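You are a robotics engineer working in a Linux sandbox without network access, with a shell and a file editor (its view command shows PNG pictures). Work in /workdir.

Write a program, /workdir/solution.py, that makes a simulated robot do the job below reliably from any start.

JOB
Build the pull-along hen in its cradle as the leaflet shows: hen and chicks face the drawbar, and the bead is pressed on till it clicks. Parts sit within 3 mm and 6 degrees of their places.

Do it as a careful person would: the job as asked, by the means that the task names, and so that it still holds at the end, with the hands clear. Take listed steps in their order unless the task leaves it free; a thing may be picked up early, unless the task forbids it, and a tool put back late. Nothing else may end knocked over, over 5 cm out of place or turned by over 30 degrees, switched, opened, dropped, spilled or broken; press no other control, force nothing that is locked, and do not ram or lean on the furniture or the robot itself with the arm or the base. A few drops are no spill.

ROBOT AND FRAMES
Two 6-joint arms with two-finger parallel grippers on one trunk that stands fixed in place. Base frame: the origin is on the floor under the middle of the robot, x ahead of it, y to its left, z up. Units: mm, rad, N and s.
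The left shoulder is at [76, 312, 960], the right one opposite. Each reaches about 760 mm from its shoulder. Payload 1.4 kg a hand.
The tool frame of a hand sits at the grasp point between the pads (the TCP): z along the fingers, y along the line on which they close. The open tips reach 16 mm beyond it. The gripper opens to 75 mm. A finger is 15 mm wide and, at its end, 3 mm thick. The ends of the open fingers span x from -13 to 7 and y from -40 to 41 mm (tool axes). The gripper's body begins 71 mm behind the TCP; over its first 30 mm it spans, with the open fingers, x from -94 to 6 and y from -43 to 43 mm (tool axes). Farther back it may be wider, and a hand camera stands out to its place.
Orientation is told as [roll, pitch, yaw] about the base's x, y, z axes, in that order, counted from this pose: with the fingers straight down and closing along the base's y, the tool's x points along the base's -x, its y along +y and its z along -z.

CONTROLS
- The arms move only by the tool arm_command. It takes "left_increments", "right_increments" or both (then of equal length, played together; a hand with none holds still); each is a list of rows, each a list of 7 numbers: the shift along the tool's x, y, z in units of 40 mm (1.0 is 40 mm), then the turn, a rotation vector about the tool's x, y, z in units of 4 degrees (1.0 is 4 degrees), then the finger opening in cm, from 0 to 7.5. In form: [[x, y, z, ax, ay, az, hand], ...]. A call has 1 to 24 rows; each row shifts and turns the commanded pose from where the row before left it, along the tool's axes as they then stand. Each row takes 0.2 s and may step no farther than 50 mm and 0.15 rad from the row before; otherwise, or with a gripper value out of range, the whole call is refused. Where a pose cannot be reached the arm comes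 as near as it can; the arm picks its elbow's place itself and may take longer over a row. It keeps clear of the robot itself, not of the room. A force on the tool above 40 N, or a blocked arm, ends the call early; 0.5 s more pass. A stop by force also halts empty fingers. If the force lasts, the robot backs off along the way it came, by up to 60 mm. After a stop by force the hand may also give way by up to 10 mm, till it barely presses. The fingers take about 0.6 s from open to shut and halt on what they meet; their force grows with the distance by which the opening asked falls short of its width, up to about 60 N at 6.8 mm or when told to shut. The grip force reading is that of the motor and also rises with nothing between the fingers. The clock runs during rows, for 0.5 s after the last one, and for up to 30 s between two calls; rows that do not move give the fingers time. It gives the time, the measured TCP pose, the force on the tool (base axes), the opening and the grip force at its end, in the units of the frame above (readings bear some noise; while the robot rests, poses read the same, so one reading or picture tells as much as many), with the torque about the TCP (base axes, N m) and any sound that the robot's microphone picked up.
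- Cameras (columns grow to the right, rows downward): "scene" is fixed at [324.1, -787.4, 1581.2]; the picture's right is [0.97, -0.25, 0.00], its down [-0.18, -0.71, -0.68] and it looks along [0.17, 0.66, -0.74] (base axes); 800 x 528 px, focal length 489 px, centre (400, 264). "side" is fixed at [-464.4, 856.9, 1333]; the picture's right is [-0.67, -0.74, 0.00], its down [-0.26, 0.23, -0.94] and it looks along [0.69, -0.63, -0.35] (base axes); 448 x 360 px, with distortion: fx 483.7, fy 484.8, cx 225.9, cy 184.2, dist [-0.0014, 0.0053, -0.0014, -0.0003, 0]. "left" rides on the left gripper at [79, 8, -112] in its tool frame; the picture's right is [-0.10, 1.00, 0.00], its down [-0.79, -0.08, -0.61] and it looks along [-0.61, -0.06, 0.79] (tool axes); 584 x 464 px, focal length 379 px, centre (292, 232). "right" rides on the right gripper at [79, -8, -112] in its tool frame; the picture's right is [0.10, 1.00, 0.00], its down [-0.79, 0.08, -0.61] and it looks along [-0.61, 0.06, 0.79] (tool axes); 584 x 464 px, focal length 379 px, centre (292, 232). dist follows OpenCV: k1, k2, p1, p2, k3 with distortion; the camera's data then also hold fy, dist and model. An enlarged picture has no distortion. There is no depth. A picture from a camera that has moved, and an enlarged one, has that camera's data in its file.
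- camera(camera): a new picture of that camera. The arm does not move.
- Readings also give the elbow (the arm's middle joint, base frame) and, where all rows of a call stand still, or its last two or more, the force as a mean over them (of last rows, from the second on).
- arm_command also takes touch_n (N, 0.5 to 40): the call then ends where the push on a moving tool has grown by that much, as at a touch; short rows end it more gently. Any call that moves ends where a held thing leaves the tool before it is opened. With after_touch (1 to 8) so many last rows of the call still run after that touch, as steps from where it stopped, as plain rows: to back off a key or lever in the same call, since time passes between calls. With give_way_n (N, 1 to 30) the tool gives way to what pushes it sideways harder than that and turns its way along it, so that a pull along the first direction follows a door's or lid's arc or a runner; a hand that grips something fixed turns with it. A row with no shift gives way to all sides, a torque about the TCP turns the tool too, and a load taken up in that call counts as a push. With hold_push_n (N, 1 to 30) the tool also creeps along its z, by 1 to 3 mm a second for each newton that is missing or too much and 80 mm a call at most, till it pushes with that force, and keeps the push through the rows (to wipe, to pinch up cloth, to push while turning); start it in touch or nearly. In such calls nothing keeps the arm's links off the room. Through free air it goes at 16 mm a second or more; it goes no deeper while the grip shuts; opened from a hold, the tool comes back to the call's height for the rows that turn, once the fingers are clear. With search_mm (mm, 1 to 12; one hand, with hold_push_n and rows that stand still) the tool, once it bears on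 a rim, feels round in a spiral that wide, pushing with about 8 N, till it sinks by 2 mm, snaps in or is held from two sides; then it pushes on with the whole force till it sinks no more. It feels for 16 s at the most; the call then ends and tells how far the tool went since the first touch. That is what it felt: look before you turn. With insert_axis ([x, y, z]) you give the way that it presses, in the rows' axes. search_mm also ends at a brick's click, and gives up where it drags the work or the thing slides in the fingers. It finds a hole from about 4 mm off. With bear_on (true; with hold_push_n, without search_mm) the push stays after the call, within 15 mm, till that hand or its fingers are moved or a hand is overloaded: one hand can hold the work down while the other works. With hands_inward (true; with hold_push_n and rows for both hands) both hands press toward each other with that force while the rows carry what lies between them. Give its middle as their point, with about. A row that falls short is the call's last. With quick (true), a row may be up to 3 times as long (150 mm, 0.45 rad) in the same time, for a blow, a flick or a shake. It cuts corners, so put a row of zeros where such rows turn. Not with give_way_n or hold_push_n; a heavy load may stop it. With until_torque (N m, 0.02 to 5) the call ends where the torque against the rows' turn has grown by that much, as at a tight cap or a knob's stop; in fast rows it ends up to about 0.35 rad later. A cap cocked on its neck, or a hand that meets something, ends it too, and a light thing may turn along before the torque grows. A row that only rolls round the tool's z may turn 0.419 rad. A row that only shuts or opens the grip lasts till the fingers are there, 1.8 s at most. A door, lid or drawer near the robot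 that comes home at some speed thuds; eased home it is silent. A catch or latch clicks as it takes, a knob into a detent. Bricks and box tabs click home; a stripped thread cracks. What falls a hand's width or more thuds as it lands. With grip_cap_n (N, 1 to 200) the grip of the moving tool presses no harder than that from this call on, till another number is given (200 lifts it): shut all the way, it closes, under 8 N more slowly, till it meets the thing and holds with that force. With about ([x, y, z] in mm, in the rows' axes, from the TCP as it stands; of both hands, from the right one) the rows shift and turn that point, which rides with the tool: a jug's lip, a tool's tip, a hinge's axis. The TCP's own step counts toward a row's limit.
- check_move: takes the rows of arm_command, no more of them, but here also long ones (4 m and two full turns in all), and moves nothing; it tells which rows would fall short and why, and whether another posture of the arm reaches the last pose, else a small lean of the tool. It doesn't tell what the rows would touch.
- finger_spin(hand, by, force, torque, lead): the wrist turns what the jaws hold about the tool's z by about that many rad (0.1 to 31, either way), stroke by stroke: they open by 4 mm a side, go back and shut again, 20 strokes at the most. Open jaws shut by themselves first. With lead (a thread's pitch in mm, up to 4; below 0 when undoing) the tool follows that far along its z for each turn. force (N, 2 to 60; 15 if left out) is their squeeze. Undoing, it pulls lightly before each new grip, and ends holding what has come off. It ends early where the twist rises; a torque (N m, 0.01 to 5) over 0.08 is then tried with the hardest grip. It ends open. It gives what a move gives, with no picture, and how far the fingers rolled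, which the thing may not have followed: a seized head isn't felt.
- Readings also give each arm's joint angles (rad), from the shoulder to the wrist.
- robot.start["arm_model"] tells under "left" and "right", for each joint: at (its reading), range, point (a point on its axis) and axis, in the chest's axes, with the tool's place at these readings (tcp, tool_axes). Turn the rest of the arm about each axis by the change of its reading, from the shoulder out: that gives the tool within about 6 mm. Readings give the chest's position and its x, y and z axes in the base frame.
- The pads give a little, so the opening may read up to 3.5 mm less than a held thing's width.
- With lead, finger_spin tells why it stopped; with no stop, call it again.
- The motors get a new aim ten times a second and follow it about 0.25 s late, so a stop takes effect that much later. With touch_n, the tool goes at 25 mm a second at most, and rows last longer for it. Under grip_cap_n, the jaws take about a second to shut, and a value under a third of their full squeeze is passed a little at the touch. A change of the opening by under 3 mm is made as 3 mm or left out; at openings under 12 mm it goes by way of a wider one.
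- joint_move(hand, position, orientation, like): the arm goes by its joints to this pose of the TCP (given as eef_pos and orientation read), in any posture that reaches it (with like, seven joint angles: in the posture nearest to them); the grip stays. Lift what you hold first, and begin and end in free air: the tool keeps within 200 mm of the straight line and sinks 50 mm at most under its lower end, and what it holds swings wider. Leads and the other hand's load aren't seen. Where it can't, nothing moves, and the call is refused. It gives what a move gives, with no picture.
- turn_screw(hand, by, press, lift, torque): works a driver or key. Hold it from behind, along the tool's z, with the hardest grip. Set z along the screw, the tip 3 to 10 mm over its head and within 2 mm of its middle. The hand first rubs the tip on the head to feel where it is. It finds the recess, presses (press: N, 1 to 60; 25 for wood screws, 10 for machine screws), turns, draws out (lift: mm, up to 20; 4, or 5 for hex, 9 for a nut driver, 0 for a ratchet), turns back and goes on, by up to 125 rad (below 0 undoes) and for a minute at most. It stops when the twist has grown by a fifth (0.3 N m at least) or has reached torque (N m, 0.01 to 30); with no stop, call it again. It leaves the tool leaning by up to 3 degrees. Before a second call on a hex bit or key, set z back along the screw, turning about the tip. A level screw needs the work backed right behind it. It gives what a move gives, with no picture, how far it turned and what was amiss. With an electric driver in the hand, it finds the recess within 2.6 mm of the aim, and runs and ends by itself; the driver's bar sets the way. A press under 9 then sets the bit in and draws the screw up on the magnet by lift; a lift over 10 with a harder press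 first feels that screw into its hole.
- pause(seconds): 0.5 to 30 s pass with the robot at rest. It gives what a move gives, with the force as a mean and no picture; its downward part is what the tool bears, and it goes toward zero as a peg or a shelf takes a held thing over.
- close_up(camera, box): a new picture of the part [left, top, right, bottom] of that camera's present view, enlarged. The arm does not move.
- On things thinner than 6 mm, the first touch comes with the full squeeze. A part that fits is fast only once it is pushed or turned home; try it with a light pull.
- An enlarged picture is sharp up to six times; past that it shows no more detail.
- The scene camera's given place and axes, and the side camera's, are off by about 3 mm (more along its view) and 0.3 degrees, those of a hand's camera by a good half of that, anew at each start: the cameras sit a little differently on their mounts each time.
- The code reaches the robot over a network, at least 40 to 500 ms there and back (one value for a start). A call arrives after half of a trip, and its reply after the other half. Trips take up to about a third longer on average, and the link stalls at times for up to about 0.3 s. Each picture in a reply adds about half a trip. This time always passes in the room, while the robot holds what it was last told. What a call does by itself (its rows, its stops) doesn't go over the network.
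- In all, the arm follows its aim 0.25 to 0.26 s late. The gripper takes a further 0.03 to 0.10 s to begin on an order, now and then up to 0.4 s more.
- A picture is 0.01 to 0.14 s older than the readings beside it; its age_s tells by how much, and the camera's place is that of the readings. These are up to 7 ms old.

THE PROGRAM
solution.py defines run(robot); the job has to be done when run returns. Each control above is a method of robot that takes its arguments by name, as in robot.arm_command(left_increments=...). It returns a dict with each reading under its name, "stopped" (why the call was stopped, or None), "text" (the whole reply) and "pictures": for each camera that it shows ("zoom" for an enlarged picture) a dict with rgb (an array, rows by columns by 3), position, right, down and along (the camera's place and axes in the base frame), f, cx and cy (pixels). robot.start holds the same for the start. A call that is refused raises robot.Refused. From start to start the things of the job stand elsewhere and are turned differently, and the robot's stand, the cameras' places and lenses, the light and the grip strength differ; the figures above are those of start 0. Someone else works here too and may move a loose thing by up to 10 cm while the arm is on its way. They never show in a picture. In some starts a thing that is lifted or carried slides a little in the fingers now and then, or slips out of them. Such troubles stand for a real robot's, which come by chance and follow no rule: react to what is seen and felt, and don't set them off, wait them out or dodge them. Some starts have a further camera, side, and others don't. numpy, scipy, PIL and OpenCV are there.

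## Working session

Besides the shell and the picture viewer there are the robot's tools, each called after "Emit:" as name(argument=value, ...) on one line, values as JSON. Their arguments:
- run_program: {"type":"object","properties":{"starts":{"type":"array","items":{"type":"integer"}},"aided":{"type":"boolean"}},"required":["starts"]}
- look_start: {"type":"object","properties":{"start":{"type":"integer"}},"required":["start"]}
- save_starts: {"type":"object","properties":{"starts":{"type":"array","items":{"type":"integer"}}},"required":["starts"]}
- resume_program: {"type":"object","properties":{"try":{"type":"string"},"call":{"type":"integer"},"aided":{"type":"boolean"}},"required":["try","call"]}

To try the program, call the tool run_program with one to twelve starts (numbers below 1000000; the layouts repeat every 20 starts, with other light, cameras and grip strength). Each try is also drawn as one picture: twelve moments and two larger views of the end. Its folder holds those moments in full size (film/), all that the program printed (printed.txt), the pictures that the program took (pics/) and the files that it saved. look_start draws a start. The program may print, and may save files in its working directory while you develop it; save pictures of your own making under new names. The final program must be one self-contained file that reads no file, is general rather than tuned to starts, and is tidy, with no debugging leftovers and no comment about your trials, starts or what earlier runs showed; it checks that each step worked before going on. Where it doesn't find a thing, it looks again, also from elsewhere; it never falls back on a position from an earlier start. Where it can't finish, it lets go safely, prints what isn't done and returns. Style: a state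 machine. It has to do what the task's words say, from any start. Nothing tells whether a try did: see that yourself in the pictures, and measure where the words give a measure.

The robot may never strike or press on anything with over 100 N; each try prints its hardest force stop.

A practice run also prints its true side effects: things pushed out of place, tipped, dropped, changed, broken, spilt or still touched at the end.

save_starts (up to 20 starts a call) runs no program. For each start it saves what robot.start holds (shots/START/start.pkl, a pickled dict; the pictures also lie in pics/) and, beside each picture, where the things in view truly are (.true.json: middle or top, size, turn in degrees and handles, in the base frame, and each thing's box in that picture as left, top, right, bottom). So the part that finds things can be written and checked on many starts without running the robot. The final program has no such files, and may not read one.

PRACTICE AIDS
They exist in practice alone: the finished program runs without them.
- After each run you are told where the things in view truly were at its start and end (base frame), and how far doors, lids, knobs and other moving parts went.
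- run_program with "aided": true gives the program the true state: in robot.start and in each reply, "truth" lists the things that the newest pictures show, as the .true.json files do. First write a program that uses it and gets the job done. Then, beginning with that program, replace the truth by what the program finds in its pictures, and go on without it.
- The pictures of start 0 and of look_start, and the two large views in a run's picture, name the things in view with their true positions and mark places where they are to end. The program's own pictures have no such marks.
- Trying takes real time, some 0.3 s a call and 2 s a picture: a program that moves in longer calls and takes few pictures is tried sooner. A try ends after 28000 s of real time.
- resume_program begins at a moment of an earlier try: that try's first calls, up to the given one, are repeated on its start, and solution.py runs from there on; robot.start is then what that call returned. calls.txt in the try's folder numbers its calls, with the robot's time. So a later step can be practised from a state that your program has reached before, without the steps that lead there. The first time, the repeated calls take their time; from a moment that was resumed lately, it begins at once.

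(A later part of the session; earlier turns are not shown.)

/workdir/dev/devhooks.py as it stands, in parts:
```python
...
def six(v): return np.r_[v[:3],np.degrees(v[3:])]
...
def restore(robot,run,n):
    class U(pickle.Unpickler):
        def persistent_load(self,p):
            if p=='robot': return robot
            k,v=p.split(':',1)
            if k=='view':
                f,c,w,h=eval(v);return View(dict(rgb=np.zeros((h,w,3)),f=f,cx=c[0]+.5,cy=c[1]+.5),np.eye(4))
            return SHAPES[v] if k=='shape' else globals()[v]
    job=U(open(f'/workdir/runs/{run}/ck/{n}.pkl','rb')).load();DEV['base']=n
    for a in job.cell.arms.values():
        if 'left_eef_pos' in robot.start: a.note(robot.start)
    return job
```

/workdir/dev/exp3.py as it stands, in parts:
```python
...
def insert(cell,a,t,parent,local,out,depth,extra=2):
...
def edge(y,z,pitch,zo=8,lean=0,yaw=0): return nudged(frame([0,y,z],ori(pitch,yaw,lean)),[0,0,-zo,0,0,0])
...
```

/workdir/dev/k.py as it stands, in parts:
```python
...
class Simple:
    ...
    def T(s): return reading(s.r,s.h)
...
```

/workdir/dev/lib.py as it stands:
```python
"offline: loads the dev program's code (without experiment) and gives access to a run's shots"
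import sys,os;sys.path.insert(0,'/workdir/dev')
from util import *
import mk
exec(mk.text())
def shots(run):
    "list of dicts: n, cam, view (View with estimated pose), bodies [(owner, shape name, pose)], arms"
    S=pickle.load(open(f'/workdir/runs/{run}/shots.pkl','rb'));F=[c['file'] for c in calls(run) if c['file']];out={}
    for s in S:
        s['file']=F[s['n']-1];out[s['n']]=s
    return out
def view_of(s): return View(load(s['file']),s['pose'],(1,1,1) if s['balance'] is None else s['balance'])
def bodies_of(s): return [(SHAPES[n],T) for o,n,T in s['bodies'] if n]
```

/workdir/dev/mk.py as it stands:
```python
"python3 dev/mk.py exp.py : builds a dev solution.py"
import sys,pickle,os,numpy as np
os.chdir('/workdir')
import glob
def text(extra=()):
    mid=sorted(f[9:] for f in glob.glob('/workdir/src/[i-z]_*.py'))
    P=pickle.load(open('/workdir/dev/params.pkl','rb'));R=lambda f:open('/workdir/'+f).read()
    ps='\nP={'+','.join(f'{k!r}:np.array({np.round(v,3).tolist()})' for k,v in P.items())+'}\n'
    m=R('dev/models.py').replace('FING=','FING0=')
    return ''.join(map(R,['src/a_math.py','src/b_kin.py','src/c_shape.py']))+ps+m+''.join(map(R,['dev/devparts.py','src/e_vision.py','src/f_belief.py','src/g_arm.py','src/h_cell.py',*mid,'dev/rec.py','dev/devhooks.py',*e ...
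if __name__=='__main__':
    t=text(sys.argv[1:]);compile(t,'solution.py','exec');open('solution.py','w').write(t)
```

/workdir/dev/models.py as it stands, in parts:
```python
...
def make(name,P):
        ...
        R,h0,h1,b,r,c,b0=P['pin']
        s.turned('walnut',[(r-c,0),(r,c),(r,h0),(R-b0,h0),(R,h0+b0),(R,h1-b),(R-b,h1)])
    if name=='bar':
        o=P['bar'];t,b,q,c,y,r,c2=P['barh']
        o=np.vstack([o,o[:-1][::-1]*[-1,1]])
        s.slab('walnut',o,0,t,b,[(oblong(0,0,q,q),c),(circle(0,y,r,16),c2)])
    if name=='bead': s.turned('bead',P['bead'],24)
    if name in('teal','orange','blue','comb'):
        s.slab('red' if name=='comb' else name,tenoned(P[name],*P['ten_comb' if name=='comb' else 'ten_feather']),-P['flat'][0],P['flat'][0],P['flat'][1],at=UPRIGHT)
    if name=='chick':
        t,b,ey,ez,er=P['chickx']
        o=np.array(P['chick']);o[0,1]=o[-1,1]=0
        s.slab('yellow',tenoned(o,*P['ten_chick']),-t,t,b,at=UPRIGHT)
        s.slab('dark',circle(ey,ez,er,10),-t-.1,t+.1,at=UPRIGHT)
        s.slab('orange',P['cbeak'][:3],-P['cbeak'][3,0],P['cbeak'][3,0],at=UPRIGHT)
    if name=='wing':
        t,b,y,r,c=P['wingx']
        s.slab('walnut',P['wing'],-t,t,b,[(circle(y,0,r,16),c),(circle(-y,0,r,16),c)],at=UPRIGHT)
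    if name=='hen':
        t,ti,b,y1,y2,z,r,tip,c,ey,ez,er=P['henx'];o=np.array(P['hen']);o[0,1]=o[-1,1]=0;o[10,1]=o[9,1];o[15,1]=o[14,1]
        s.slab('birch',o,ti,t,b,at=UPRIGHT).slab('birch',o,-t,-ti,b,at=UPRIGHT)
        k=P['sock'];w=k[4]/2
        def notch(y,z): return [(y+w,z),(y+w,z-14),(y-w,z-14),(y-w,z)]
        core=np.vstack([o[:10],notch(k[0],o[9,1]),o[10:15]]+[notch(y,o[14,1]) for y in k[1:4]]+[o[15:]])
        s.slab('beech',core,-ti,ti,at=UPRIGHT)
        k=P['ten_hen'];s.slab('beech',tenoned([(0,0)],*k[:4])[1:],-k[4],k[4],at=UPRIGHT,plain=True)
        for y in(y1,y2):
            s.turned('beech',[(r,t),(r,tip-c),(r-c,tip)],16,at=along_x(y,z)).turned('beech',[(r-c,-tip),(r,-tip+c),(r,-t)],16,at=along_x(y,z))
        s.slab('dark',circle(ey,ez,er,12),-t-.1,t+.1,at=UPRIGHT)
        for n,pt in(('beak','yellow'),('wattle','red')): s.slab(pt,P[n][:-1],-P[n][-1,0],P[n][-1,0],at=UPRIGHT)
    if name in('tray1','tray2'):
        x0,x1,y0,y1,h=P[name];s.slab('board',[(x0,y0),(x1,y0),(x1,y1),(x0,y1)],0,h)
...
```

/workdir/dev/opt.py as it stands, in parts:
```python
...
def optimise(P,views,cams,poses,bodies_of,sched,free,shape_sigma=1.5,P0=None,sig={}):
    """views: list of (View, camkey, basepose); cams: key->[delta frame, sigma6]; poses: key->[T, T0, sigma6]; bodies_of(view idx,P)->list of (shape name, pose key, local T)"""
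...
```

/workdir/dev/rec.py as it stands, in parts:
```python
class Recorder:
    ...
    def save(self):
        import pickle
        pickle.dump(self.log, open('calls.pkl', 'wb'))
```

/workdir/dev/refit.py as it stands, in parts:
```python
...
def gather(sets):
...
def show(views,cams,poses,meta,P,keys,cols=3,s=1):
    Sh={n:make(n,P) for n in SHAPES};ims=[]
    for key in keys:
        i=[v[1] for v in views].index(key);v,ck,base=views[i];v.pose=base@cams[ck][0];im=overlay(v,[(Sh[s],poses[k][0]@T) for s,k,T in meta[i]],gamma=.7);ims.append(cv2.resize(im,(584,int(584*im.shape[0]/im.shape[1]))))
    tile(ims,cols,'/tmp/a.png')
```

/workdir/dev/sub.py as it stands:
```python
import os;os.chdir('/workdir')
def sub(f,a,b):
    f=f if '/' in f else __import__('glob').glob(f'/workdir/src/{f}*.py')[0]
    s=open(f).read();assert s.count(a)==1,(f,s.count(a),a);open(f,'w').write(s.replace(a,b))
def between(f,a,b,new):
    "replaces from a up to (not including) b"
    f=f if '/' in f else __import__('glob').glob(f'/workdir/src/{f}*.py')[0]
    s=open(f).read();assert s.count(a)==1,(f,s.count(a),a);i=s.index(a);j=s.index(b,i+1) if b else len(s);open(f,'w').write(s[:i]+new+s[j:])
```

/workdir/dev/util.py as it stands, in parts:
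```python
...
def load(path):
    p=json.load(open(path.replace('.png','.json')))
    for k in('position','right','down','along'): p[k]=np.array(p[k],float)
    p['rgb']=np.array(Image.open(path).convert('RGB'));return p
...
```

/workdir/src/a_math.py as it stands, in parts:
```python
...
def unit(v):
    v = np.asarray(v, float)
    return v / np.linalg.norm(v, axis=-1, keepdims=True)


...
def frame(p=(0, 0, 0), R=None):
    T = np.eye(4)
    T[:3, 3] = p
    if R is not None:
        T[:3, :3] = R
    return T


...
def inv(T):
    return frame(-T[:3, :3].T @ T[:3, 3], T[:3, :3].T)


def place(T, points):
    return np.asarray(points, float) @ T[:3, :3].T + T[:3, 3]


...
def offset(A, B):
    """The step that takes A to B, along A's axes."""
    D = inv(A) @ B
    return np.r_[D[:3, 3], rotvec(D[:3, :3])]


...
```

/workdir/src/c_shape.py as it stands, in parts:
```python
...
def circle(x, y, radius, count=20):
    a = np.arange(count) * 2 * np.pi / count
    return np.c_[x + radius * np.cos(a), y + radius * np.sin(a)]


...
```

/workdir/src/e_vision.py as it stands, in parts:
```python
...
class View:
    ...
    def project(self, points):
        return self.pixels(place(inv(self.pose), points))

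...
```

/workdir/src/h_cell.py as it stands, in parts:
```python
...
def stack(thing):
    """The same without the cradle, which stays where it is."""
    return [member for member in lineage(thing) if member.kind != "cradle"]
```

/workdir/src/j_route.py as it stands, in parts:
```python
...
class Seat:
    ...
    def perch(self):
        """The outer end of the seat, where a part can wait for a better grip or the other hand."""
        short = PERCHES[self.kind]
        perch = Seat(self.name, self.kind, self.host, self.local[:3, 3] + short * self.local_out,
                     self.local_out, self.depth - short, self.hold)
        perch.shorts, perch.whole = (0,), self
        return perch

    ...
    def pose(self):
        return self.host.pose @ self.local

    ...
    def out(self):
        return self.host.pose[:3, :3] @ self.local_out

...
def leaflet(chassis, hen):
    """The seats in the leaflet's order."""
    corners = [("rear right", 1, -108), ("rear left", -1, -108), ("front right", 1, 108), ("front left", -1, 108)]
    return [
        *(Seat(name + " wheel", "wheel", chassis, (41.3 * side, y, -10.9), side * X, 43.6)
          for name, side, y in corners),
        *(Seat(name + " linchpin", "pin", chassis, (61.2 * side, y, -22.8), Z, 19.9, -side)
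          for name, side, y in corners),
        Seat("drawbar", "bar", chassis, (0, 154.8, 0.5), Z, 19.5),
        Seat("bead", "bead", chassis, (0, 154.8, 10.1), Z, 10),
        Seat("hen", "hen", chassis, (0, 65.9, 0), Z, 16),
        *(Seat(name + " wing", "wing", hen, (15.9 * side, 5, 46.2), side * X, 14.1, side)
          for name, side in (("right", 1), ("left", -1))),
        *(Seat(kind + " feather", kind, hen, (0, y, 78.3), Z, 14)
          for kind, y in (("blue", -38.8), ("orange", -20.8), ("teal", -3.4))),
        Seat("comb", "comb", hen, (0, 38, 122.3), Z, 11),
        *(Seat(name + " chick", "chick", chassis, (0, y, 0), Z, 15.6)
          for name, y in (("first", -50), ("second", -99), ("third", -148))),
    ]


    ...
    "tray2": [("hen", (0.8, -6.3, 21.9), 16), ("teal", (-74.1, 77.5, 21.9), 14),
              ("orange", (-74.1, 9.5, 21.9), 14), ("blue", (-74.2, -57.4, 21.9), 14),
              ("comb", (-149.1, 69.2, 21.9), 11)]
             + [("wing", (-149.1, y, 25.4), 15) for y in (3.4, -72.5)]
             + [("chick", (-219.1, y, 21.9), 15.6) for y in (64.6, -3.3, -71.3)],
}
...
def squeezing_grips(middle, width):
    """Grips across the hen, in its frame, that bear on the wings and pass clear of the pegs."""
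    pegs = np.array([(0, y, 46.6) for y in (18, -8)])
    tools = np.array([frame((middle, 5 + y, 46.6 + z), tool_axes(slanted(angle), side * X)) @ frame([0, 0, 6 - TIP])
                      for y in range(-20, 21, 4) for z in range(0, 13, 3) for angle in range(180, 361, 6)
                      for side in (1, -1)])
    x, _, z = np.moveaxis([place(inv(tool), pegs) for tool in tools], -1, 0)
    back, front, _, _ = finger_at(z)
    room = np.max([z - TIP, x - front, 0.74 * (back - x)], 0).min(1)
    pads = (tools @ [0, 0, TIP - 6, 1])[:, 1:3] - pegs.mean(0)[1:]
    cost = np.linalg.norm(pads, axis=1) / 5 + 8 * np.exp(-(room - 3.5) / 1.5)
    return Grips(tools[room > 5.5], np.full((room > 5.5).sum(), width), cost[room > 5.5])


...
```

View /tmp/a.png

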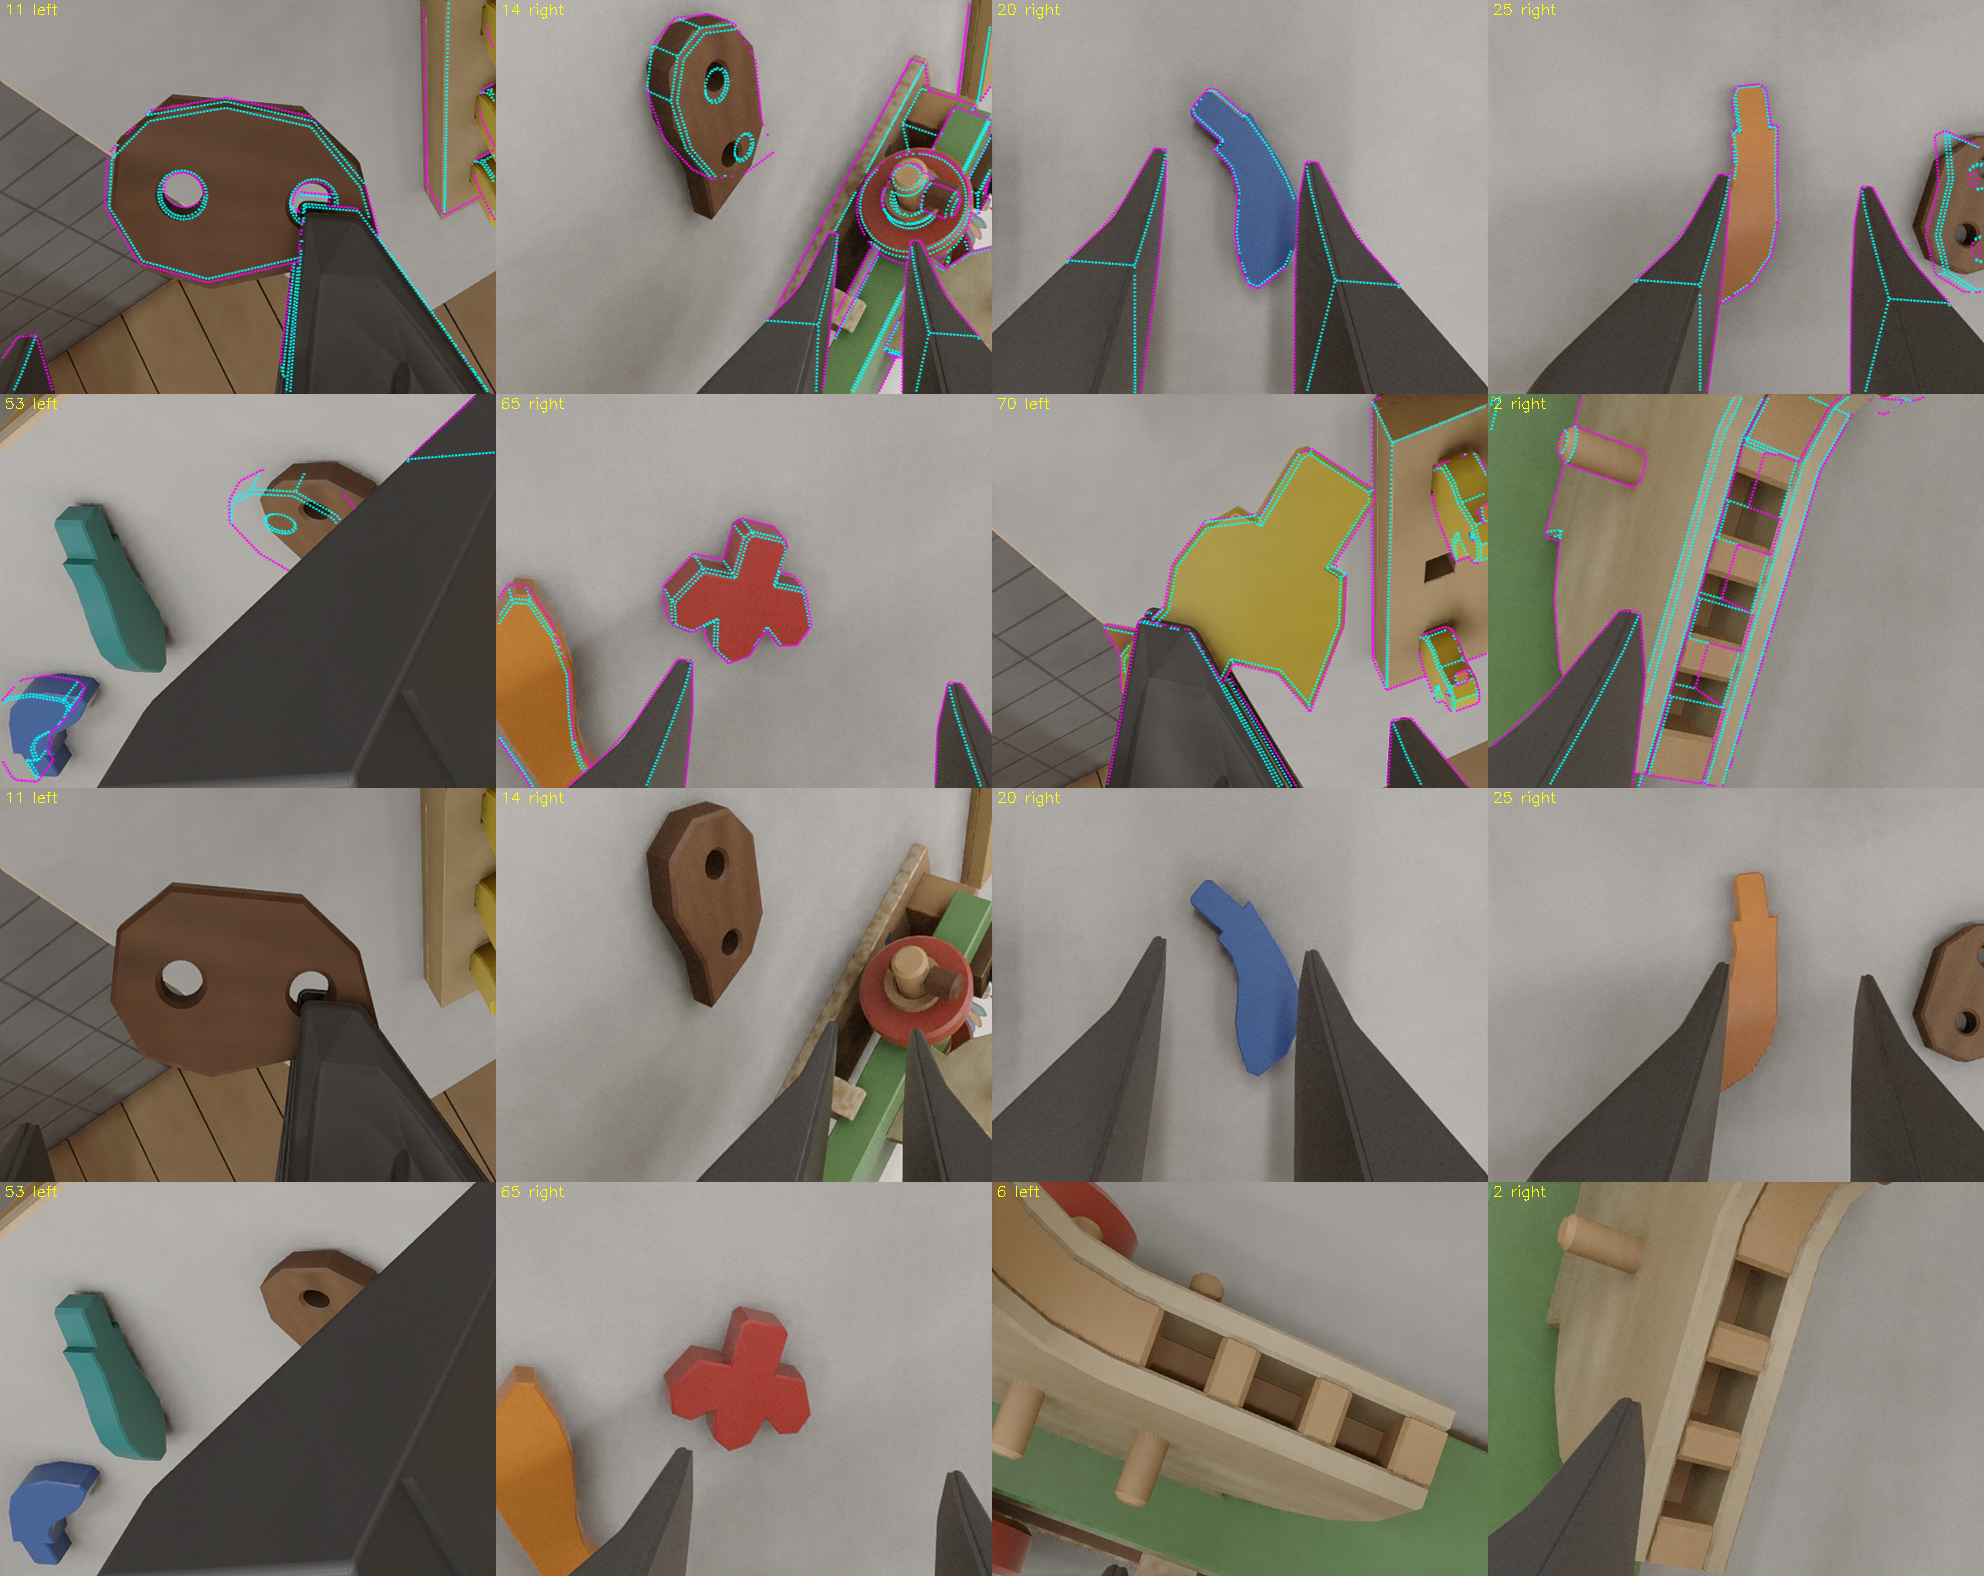

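```bash
cd /workdir/dev && python3 - <<'E'
from lib import *
S=shots('027_start3')
def rectify(n,kind,face,u0,u1,v0,v1,s=12,plane='x',T=None):
    sh=S[n];v=view_of(sh);c=v.pose[:3,3]
    if T is None: T=min((T for o,k,T in sh['bodies'] if k==kind),key=lambda T:np.linalg.norm(np.cross(unit(T[:3,3]-c),v.pose[:3,2])))
    U,V=np.meshgrid(np.arange(u0,u1,1/s),np.arange(v1,v0,-1/s))
    if plane=='x':
        sg=np.sign(place(inv(T),c)[0]);pts=np.stack([0*U+sg*face,U,V],-1)
    else: pts=np.stack([V,U,0*U+face],-1)
    px=v.project(place(T,pts.reshape(-1,3))).reshape(*U.shape,2).astype(np.float32)
    im=cv2.remap(v.rgb.astype(np.float32),px[...,0],px[...,1],cv2.INTER_CUBIC);im=(255*(im.clip(0,255)/255)**.65).astype(np.uint8).copy()
    for u in range(int(np.ceil(u0/5))*5,u1,5):
        x=int((u-u0)*s);cv2.putText(im,str(u),(x-8,10),0,.35,(255,255,0),1)
        for w in range(int(np.ceil(v0/5))*5,v1,5):
            y=int((v1-w)*s);cv2.circle(im,(x,y),1,(0,255,255),-1)
            if u==int(np.ceil(u0/5))*5: cv2.putText(im,str(w),(0,y+4),0,.35,(255,255,0),1)
    return im
a=rectify(11,'wing',5,-35,35,-24,24,11)
b=rectify(6,'hen',78.3,-58,12,-14,14,11,'z');c=rectify(2,'hen',78.3,-58,12,-14,14,11,'z');d=rectify(4,'hen',122.3,5,75,-10,10,11,'z')
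r=np.vstack([b,c,d]);out=np.zeros((max(len(a),len(r)),a.shape[1]+r.shape[1],3),np.uint8);out[:len(a),:a.shape[1]]=a;out[:len(r),a.shape[1]:]=r
cv2.imwrite('/tmp/a.png',out[...,::-1])
E
```

```text
(no output)
```

View /tmp/a.png

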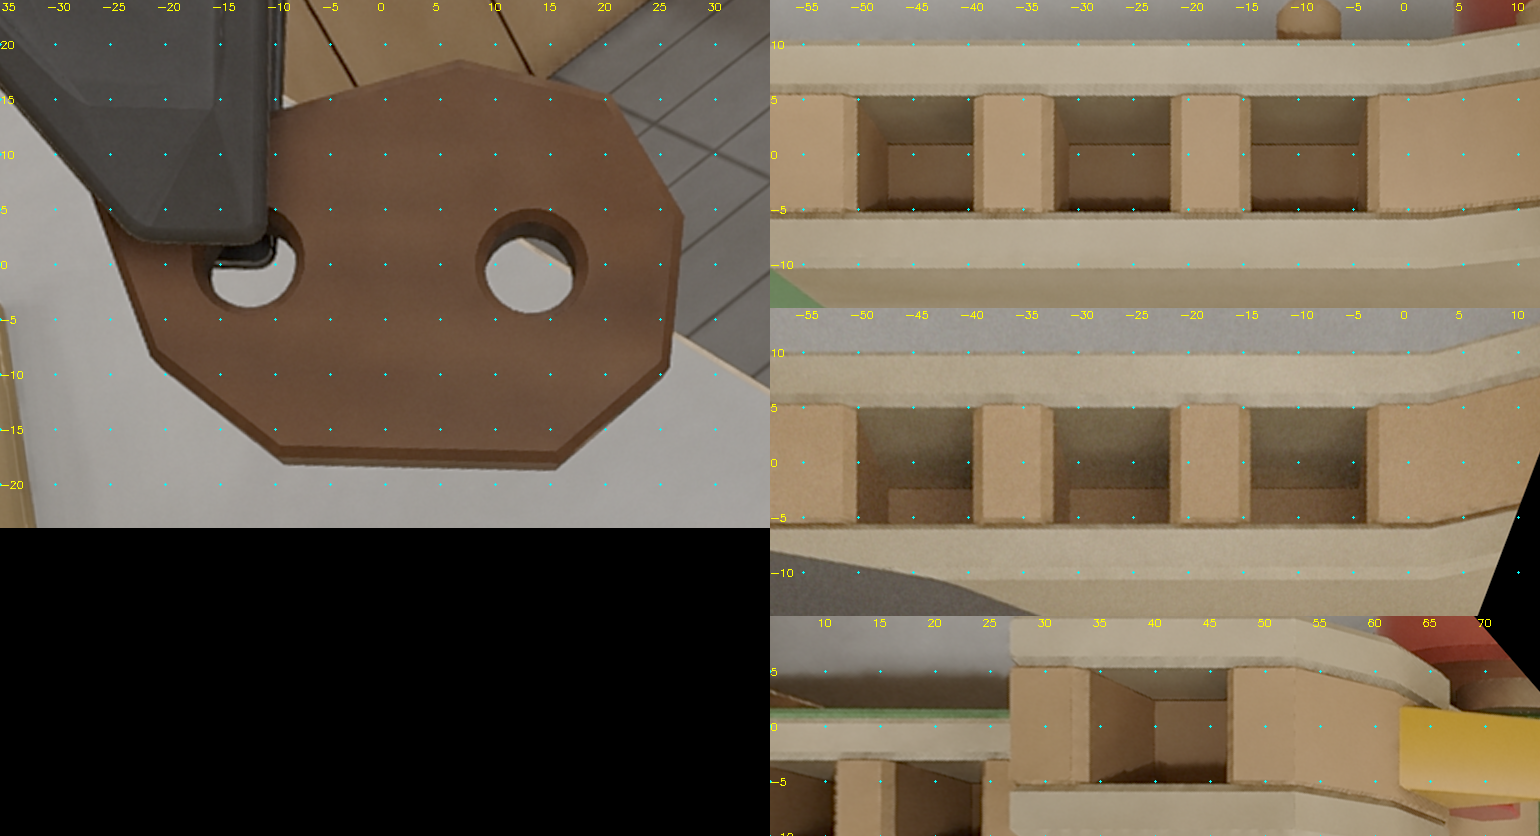

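```bash
cd /workdir/dev && cp params.pkl params_v2.pkl && cp ../params.pkl /tmp/params_root.pkl; grep -n "params.pkl" mk.py; python3 - <<'E'
from sub import *
sub('dev/models.py',"""k=P['sock'];w=k[4]/2
        def notch(y,z): return [(y+w,z),(y+w,z-14),(y-w,z-14),(y-w,z)]
        core=np.vstack([o[:10],notch(k[0],o[9,1]),o[10:15]]+[notch(y,o[14,1]) for y in k[1:4]]+[o[15:]])""",
"""k=P['sock']
        def notch(y,z,w,c=1): return [(y+w+c,z),(y+w,z-c),(y+w,z-15),(y-w,z-15),(y-w,z-c),(y-w-c,z)]
        core=np.vstack([o[:10],notch(k[0],o[9,1],k[5]/2),o[10:15]]+[notch(y,o[14,1],k[4]/2) for y in k[1:4]]+[o[15:]])""")
import pickle,numpy as np
P=pickle.load(open('dev/params.pkl','rb'))
P['sock']=np.array([40.3,-9,-27,-45,10.6,12.6])
P['wing']=np.array([(26.2,-9.3),(27.6,4.3),(20.5,15.2),(7,18.3),(-12.4,12.3),(-30,12.8),(-21.3,-8),(-9,-18.3),(15.7,-18.6)])
P['wingx']=np.array([5,1,13,4.0,1.0])
P['ten_feather']=np.array([10,14,1.5,2.]);P['ten_comb']=np.array([12,11,1.5,2.])
pickle.dump(P,open('dev/params.pkl','wb'))
print(np.round(P['hen'],1).tolist())
for k in('teal','orange','blue','chick'): print(k,np.round(P[k],1).tolist())
E
cat > /tmp/r1.py <<'E'
import sys;sys.path.insert(0,'/workdir/dev')
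from refit import *
lay=lambda k,a,b:{(k,n) for n in range(a,b)}
skip=lay('wing',12,99)|lay('teal',29,99)|lay('blue',18,20)|lay('blue',21,99)|lay('orange',24,25)|lay('orange',26,99)|lay('comb',63,65)|lay('comb',66,99)
views,cams,poses,meta=gather([('027_start3',[1,2,3,4,5,6,7,8,9,10,11,15,16,17,20,21,22,23,25,26,27,28,60,61,62,65,66,67,68,69,70,71,72,73,74,75,76],skip),('026_start3',[14,15,17,18,20,22,25,26,27,28,29,30,31,32,33])])
free=['wing','wingx','sock','teal','orange','blue','comb','chick','ten_feather','ten_comb','ten_chick','hen','henx','flat','chickx']
P0={k:v.copy() for k,v in P.items()}
optimise(P,views,cams,poses,lambda i,P:meta[i],[(8,1.2,3),(5,1,2),(4,.8,1.5),(3,.7,1)],[],.6,P0)
optimise(P,views,cams,poses,lambda i,P:meta[i],[(8,1.2,3),(5,1,2),(4,.8,1.5),(3,.7,1)],free,.6,P0)
for k in free: print(k,np.round(P[k],1).tolist(),'max change',np.abs(P[k]-P0[k]).max().round(1))
save(P,'/tmp/p.pkl')
R='027_start3'
show(views,cams,poses,meta,P,[(R,11),(R,20),(R,25),(R,65),(R,70),(R,6)])
E
time python3 /tmp/r1.py
```

```text
7:    P=pickle.load(open('/workdir/dev/params.pkl','rb'));R=lambda f:open('/workdir/'+f).read()
[[27.5, 1.0], [26.2, 10.7], [40.0, 18.6], [51.9, 33.5], [57.9, 52.5], [57.9, 71.7], [55.8, 88.5], [59.7, 98.9], [59.0, 113.3], [52.9, 122.6], [26.9, 122.0], [21.8, 110.3], [18.7, 95.2], [11.7, 83.4], [1.5, 78.6], [-59.0, 78.0], [-58.3, 53.3], [-52.2, 33.4], [-40.1, 18.3], [-26.2, 10.5], [-28.3, 1.0]]
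teal [[7.4, 1.5], [6.8, 15.2], [8.3, 31.3], [8.1, 41.5], [4.2, 51.7], [-2.8, 60.7], [-6.7, 60.0], [-11.3, 49.6], [-12.7, 39.5], [-10.6, 28.1], [-8.0, 17.1], [-7.3, 9.1], [-8.0, 1.5]]
orange [[7.8, 1.5], [5.2, 16.9], [3.5, 32.0], [-0.5, 43.1], [-8.2, 51.6], [-19.5, 56.8], [-22.6, 54.4], [-22.3, 44.4], [-19.8, 34.2], [-13.8, 23.7], [-10.0, 16.0], [-8.2, 9.6], [-7.8, 1.5]]
blue [[6.2, 1.5], [3.5, 12.6], [-0.2, 23.5], [-3.8, 30.8], [-10.7, 38.1], [-21.1, 41.7], [-32.3, 39.8], [-33.6, 36.1], [-29.5, 28.8], [-24.3, 22.5], [-13.9, 14.5], [-9.9, 8.0], [-9.0, 1.5]]
chick [[9.7, 1.0], [17.6, 6.2], [18.9, 16.2], [15.9, 24.5], [18.2, 33.8], [18.7, 37.7], [14.4, 44.4], [6.7, 46.5], [-0.3, 42.9], [-3.1, 35.6], [-2.2, 26.5], [-11.0, 23.5], [-21.2, 26.6], [-18.9, 16.6], [-16.9, 8.3], [-11.7, 1.0]]
8 3 bar:0.97 bead:0.65 blue:0.83 chassis:0.90 chick:0.82 comb:0.91 cradle:0.80 hen:0.85 orange:0.96 pin:0.86 teal:0.93 tray1:0.92 tray2:0.99 wheel:0.87 wing:0.70
5 2 bar:0.67 bead:0.70 blue:0.76 chassis:0.89 chick:0.79 comb:0.74 cradle:0.83 hen:0.82 orange:0.84 pin:0.88 teal:0.80 tray1:1.00 tray2:0.96 wheel:0.90 wing:0.75
4 1.5 bar:0.68 bead:0.78 blue:0.81 chassis:0.92 chick:0.82 comb:0.77 cradle:0.84 hen:0.85 orange:0.87 pin:0.88 teal:0.83 tray1:1.00 tray2:0.97 wheel:0.92 wing:0.79
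3 1 bar:0.69 bead:0.79 blue:0.82 chassis:0.93 chick:0.84 comb:0.77 cradle:0.84 hen:0.87 orange:0.88 pin:0.90 teal:0.83 tray1:1.00 tray2:0.97 wheel:0.93 wing:0.81
8 3 bar:0.97 bead:0.65 blue:0.90 chassis:0.93 chick:0.85 comb:0.94 cradle:0.85 hen:0.87 orange:0.97 pin:0.91 teal:0.97 tray1:1.00 tray2:0.98 wheel:0.92 wing:0.76
5 2 bar:0.68 bead:0.72 blue:0.78 chassis:0.89 chick:0.82 comb:0.77 cradle:0.82 hen:0.85 orange:0.84 pin:0.87 teal:0.81 tray1:1.00 tray2:0.96 wheel:0.90 wing:0.81
4 1.5 bar:0.68 bead:0.77 blue:0.83 chassis:0.92 chick:0.85 comb:0.80 cradle:0.84 hen:0.88 orange:0.89 pin:0.88 teal:0.85 tray1:1.00 tray2:0.97 wheel:0.92 wing:0.85
3 1 bar:0.70 bead:0.80 blue:0.83 chassis:0.92 chick:0.87 comb:0.81 cradle:0.85 hen:0.89 orange:0.90 pin:0.90 teal:0.87 tray1:1.00 tray2:0.97 wheel:0.93 wing:0.87
wing [[25.9, -9.1], [27.0, 4.6], [20.5, 15.5], [6.5, 18.9], [-12.7, 13.3], [-30.4, 13.2], [-21.9, -8.9], [-9.9, -17.9], [15.9, -18.0]] max change 1.0
wingx [4.9, 1.0, 12.9, 4.2, 1.0] max change 0.2
sock [39.8, -9.2, -27.1, -45.1, 10.7, 12.7] max change 0.5
teal [[7.5, 1.5], [6.7, 15.2], [8.3, 31.3], [8.1, 41.5], [4.2, 51.6], [-2.9, 60.5], [-6.7, 60.0], [-11.2, 49.6], [-12.7, 39.4], [-10.7, 28.1], [-8.0, 17.1], [-7.3, 9.1], [-8.0, 1.5]] max change 0.2
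orange [[7.8, 1.5], [5.2, 16.8], [3.4, 32.0], [-0.6, 43.0], [-8.3, 51.5], [-19.4, 56.7], [-22.6, 54.4], [-22.2, 44.3], [-19.7, 34.3], [-13.8, 23.7], [-9.9, 16.1], [-8.0, 9.5], [-7.8, 1.5]] max change 0.2
blue [[6.3, 1.5], [3.7, 12.6], [-0.2, 23.4], [-3.9, 30.6], [-10.8, 38.1], [-21.1, 41.5], [-32.3, 39.5], [-33.7, 36.0], [-29.5, 28.7], [-24.4, 22.5], [-13.8, 14.6], [-9.5, 8.1], [-8.6, 1.5]] max change 0.4
comb [[13.6, 1.0], [19.2, 9.5], [17.3, 15.4], [12.3, 16.4], [7.2, 12.5], [5.3, 20.4], [0.3, 23.4], [-4.6, 20.4], [-6.7, 12.6], [-11.6, 16.5], [-16.6, 15.4], [-18.6, 9.4], [-13.4, 1.0]] max change 0.2
chick [[9.7, 1.0], [17.2, 6.2], [18.5, 16.3], [15.7, 24.2], [18.0, 33.8], [18.6, 37.7], [14.4, 44.4], [6.7, 46.5], [-0.3, 43.0], [-3.3, 35.6], [-2.3, 26.7], [-11.3, 23.8], [-21.3, 27.0], [-19.2, 16.5], [-17.5, 8.5], [-12.2, 1.0]] max change 0.6
ten_feather [9.8, 14.3, 1.5, 1.9] max change 0.3
ten_comb [11.9, 11.1, 1.4, 1.8] max change 0.2
ten_chick [18.0, 15.4, 1.6, 1.5] max change 0.7
hen [[27.3, 1.0], [26.2, 10.3], [40.1, 18.5], [51.9, 33.4], [57.9, 52.5], [57.8, 71.7], [55.8, 88.5], [59.8, 98.9], [58.9, 113.3], [52.9, 122.2], [26.8, 122.0], [21.9, 110.2], [18.8, 95.2], [11.8, 83.2], [1.7, 78.2], [-59.1, 78.0], [-58.3, 52.8], [-52.3, 33.3], [-40.3, 18.1], [-26.3, 10.3], [-28.2, 1.0]] max change 0.5
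henx [10.4, 5.3, 0.8, 17.8, -8.2, 46.2, 3.5, 25.0, 1.2, 45.2, 104.9, 2.9] max change 0.3
flat [4.9, 0.6] max change 0.1
chickx [7.0, 1.0, 10.6, 37.2, 1.6] max change 0.2
real	0m36.629s
user	0m35.657s
sys	0m0.226s
```

View /tmp/a.png

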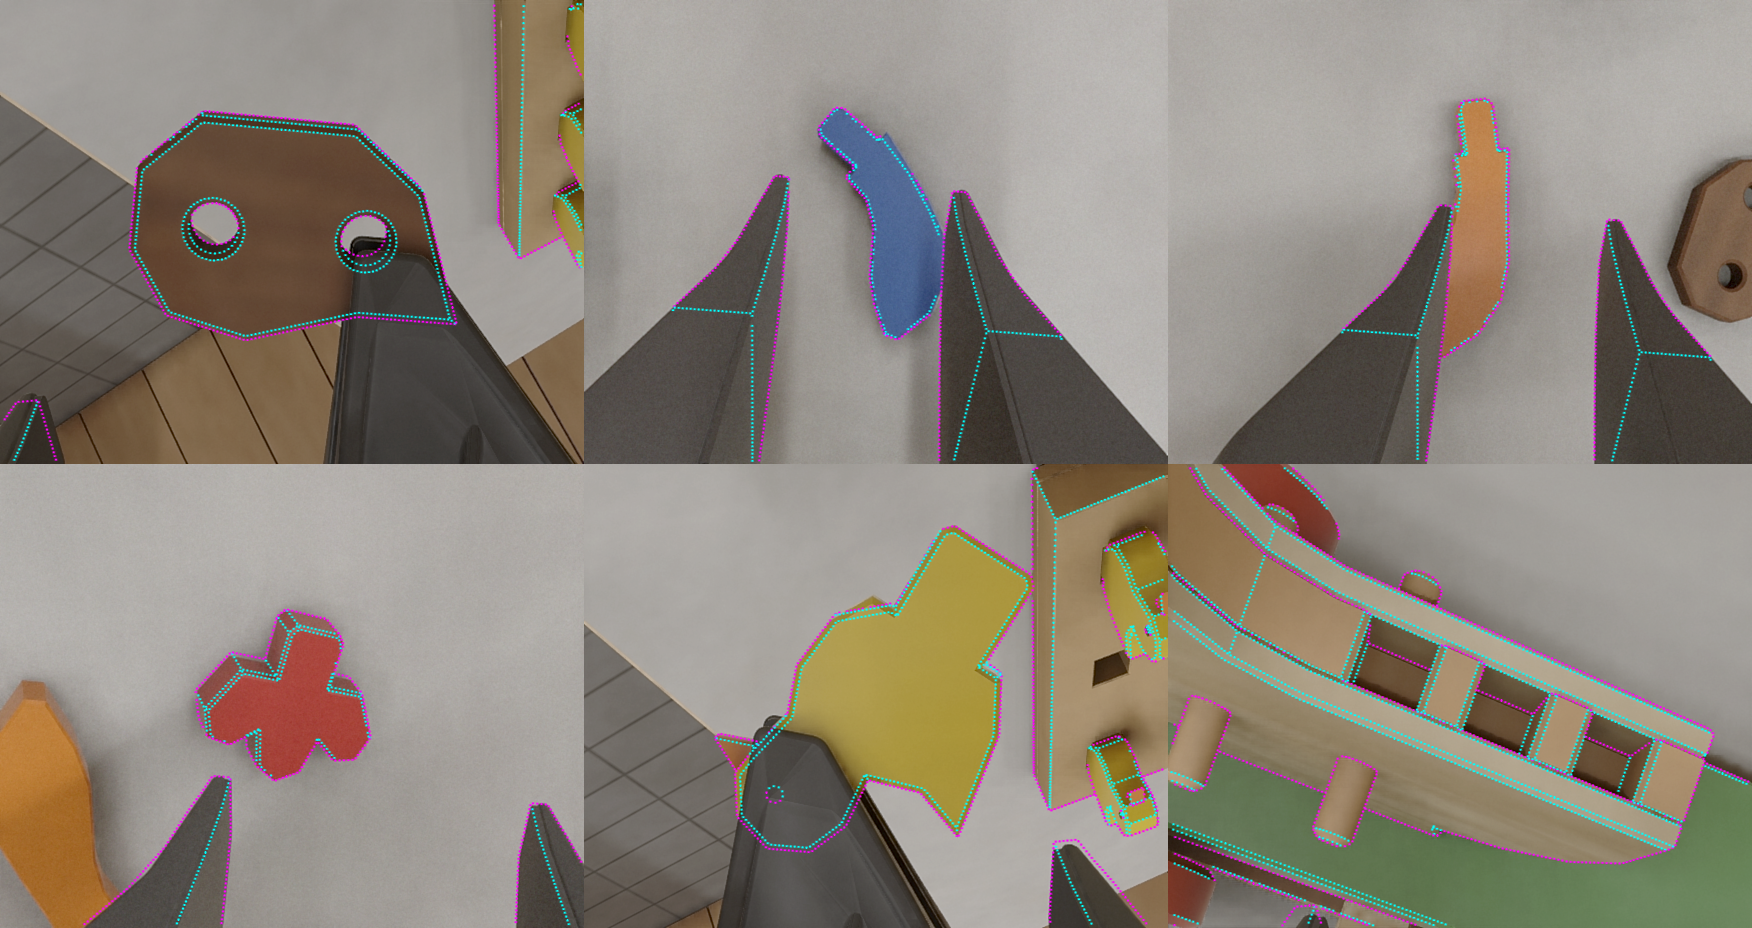

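```bash
cd /workdir/dev && cat >> /tmp/r1.py <<'E'
P['blue'][0,0]=7.3
save(P,'/workdir/dev/params.pkl')
for run in('027_start3','026_start3'):
  K={}
  for B in meta:
    d={s:k for s,k,T in B}
    for s,k,T in B:
        if k!='fixed' and k[0]==run and s in('wing','teal','orange','blue','comb','chick','hen') and 'tray2' in d:
            L=inv(poses[d['tray2']][0])@poses[k][0]
            if abs(L[2,3]-23)<4 and k not in K: K[k]=1;print(s,L[:3,3].round(1),six(offset(np.eye(4),L))[3:].round(1))
E
sed -i 's/^from refit import \*/from refit import *\ndef six(v): return np.r_[v[:3],np.degrees(v[3:])]/' /tmp/r1.py; python3 /tmp/r1.py | tail -n +24
```

```text
teal [-74.1  77.7  21.9] [ 0.3 -0.2  0.2]
orange [-74.2   9.5  22.2] [ 0.2 -0.2 -0.1]
blue [-74.2 -58.1  22. ] [ 1.  -0.8 -0.4]
comb [-149.2   69.1   21.8] [ 0.  -0.1  0.2]
wing [-149.4    5.    24.8] [-0.5 -0.1 -0.1]
wing [-149.3  -71.4   24. ] [-0.1 -0.4 -0.1]
chick [-219.3   65.1   21.9] [ 0.8 -0.1 -0. ]
chick [-219.3   -2.9   21.9] [ 0.7 -0.1 -0.1]
chick [-219.2  -71.1   21.8] [ 0.6 -0.3 -0. ]
blue [-74.2 -57.8  21.9] [ 3.  -0.1  0.2]
hen [ 0.8 -6.4 22.3] [ 0.  -0.2  0. ]
teal [-74.3  77.7  22. ] [ 0.3 -0.   0.2]
orange [-74.3   9.5  22.3] [ 0.1 -0.2  0. ]
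blue [-74.4 -57.8  22. ] [ 1.5 -0.4 -0.2]
comb [-149.4   69.2   22. ] [ 0.2 -0.   0.1]
wing [-149.5    5.    24.8] [-0.5 -0.1 -0. ]
wing [-149.3  -71.1   24.3] [-0.2 -0.4 -0.2]
chick [-219.4   65.    21.8] [ 0.4 -0.  -0.1]
chick [-219.5   -3.    21.8] [0.7 0.  0. ]
chick [-219.5  -71.1   21.7] [ 0.6 -0.1 -0.2]
hen [ 0.7 -6.3 22.3] [-0.1 -0.  -0. ]
```

```bash
cd /workdir && python3 - <<'E'
import sys;sys.path.insert(0,'dev')
from sub import *
sub('j_','(15.9 * side, 5, 46.2), side * X, 14.1','(15.6 * side, 4.8, 46.2), side * X, 14.3')
sub('j_','(0, y, 78.3), Z, 14)','(0, y, 78.1), Z, 14.3)')
sub('j_','(("blue", -38.8), ("orange", -20.8), ("teal", -3.4))','(("blue", -45.1), ("orange", -27.1), ("teal", -9.1))')
sub('j_','(0, 38, 122.3), Z, 11)','(0, 39.9, 122.1), Z, 11)')
sub('j_','(-149.1, y, 25.4), 15) for y in (3.4, -72.5)','(-149.3, y, 24.4), 16) for y in (4.8, -71.2)')
sub('j_','(-74.2, -57.4, 21.9)','(-74.2, -57.8, 21.9)')
sub('j_','(-219.1, y, 21.9), 15.6) for y in (64.6, -3.3, -71.3)','(-219.3, y, 21.9), 15.6) for y in (65, -3, -71.1)')
sub('j_','pegs = np.array([(0, y, 46.6) for y in (18, -8)])','pegs = np.array([(0, y, 46.2) for y in (17.8, -8.2)])')
sub('j_','frame((middle, 5 + y, 46.6 + z)','frame((middle, 4.8 + y, 46.2 + z)')
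s=open('dev/devhooks.py').read()
s=s.replace("    return job\n","""    hen=next(t for t in job.cell.things if t.kind=='hen')
    for old,new in zip(job.seats,leaflet(job.cell.chassis,hen)):
        if not old.part: old.local,old.depth,old.shorts=new.local,new.depth,new.shorts;old.__dict__.pop('perch',None) if not ('perch' in old.__dict__ and old.perch.part) else 0
    return job
""")
open('dev/devhooks.py','w').write(s)
E
dev/res 026_start3 570
```

```text
(no output)
```

Emit:
resume_program(try="026_start3", call=570, aided=true)

```text
start 3: the program ran to its end; ended at 949 s after 82 calls; force stops 0; side effects: toy hen is still touched; picture: runs/028_start3/film.png
truly, at the start (base frame, mm): red wheel middle [578.0, 312.0, 773.0], turned -109.0 degrees; walnut linchpin middle [515.0, 360.0, 763.0], turned -109.0 degrees; red wheel middle [547.0, 224.0, 773.0], turned -109.0 degrees; walnut linchpin middle [499.0, 315.0, 763.0], turned -109.0 degrees; red wheel middle [644.0, 290.0, 773.0], turned -109.0 degrees; walnut linchpin middle [484.0, 270.0, 763.0], turned -109.0 degrees; red wheel middle [613.0, 201.0, 773.0], turned -109.0 degrees; walnut linchpin middle [468.0, 224.0, 763.0], turned -109.0 degrees; walnut drawbar middle [371.0, 292.0, 745.0], turned -59.0 degrees; wooden hen middle [683.0, -490.0, 816.0], turned -105.0 degrees; walnut wing middle [539.0, -449.0, 764.0], turned -105.0 degrees; walnut wing middle [520.0, -523.0, 764.0], turned -105.0 degrees; red comb middle [555.0, -385.0, 768.0], turned -105.0 degrees; teal tail feather middle [629.0, -399.0, 786.0], turned -105.0 degrees; orange tail feather middle [611.0, -469.0, 784.0], turned -105.0 degrees; blue tail feather middle [592.0, -541.0, 776.0], turned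 -105.0 degrees
truly, at the end (base frame, mm): red wheel middle [510.0, -208.0, 785.0], turned -90.0 degrees; walnut linchpin middle [489.0, -208.0, 790.0], turned -125.0 degrees; red wheel middle [591.0, 9.0, 785.0], turned -90.0 degrees; walnut linchpin middle [487.0, 8.0, 792.0], turned -112.0 degrees; red wheel middle [508.0, 8.0, 785.0], turned -90.0 degrees; walnut linchpin middle [612.0, 8.0, 796.0], turned -102.0 degrees; red wheel middle [592.0, -207.0, 785.0], turned -90.0 degrees; walnut linchpin middle [613.0, -208.0, 790.0], turned -160.0 degrees; walnut drawbar middle [548.0, 74.0, 802.0], turned -89.0 degrees; wooden hen middle [552.0, -27.0, 850.0], turned -89.0 degrees; walnut wing middle [567.0, -30.0, 843.0], turned -89.0 degrees; walnut wing middle [520.0, -523.0, 764.0], turned -105.0 degrees; red comb middle [555.0, -385.0, 768.0], turned -105.0 degrees; teal tail feather middle [629.0, -399.0, 786.0], turned -105.0 degrees; orange tail feather middle [611.0, -469.0, 784.0], turned -105.0 degrees; blue tail feather middle [592.0, -541.0, 776.0], turned -105.0 degrees
```

```bash
cd /workdir && dev/l 028 200 | head -90
```

```text
CHECKPOINT 570 right wing
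 -> right wing right cost 18.3 grip w 9.9 dir [0 0 -1.]
 in hand [-1.4 0.1 -0.9 -0.5 -1.4 -0.4] gap 9.5 width 9.9
 -> right wing left cost 16.0 grip w 38.1 dir [-0.1 -0.9 -0.2] MEET
 in hand [-0.2 0 -0.6 0 0.1 -0.2] gap 37.1 width 38.1
 -> right wing left cost 7.2 put right wing [8. 0 0 0 0 0]
 watch [30 -7.5 6.5 3.1 -1.3 3.6] hold [0.2 -0.4 0.2 -0.1 0.1 0] ch [-0.1 0.2 0]
 watch [20.1 0.1 0.8 -0.2 -0.2 0] hold [0.3 -0.4 0.2 -0.1 0.3 0] ch [-0.1 0.1 0]
 bear right 26.0 miss [-4.1 0.2 -1.6] z 795.0 dir [0.1 0 -0.9]
 watch [18.7 0.6 -1.0 0 0.3 -0.1] hold [0.3 -0.4 0.2 -0.1 0.4 0] ch [0.1 -0.1 0]
 advance F 2.0 -> [8.6 1.3 2.3 -0.5 0.1 -0.5] read [8.2 -2.6 -2.8]
 watch [12.5 1.1 -0.5 0 3.4 -0.6] hold [0.3 -0.4 0.2 -0.1 0.4 0] ch [-0.4 0 0]
 watch [18.2 2.4 1.6 -0.3 -3.2 0] hold [0.3 -0.4 0.2 -0.1 0.4 0] ch [-0.4 0 0]
 watch [19.8 0.5 0.8 -0.1 0.1 0] hold [0.3 -0.4 0.2 -0.1 0.3 0] ch [-0.3 0.1 0]
 advance F 2.0 -> [3.7 -1.1 2.3 -0.6 0.5 -0.9] read [-6.4 1.6 0.8]
 watch [4.7 -0.6 1.0 0 1.4 -0.9] hold [0.3 -0.4 0.2 -0.1 0.3 0] ch [-0.5 -0.1 0]
 watch [4.7 -0.5 1. 0.1 1.4 -0.9] hold [0.3 -0.4 0.2 -0.1 0.3 0] ch [-0.5 -0.1 0]
 judge right wing None [4.7 0 0 0 0 0]
 judge right wing True [0 -0.1 -0.5 -1.0 0 -0.1]
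CHECKPOINT 651 left wing
 -> left wing right cost 14.1 grip w 9.9 dir [-0.1 -0.5 -0.8]
REACH: the right arm was stopped: stopped in row 1 (right hand): the held thing left the tool; the commanded pose is now the measured one
Not done: left wing, blue feather, orange feather, teal feather, comb, first chick, second chick, third chick
```

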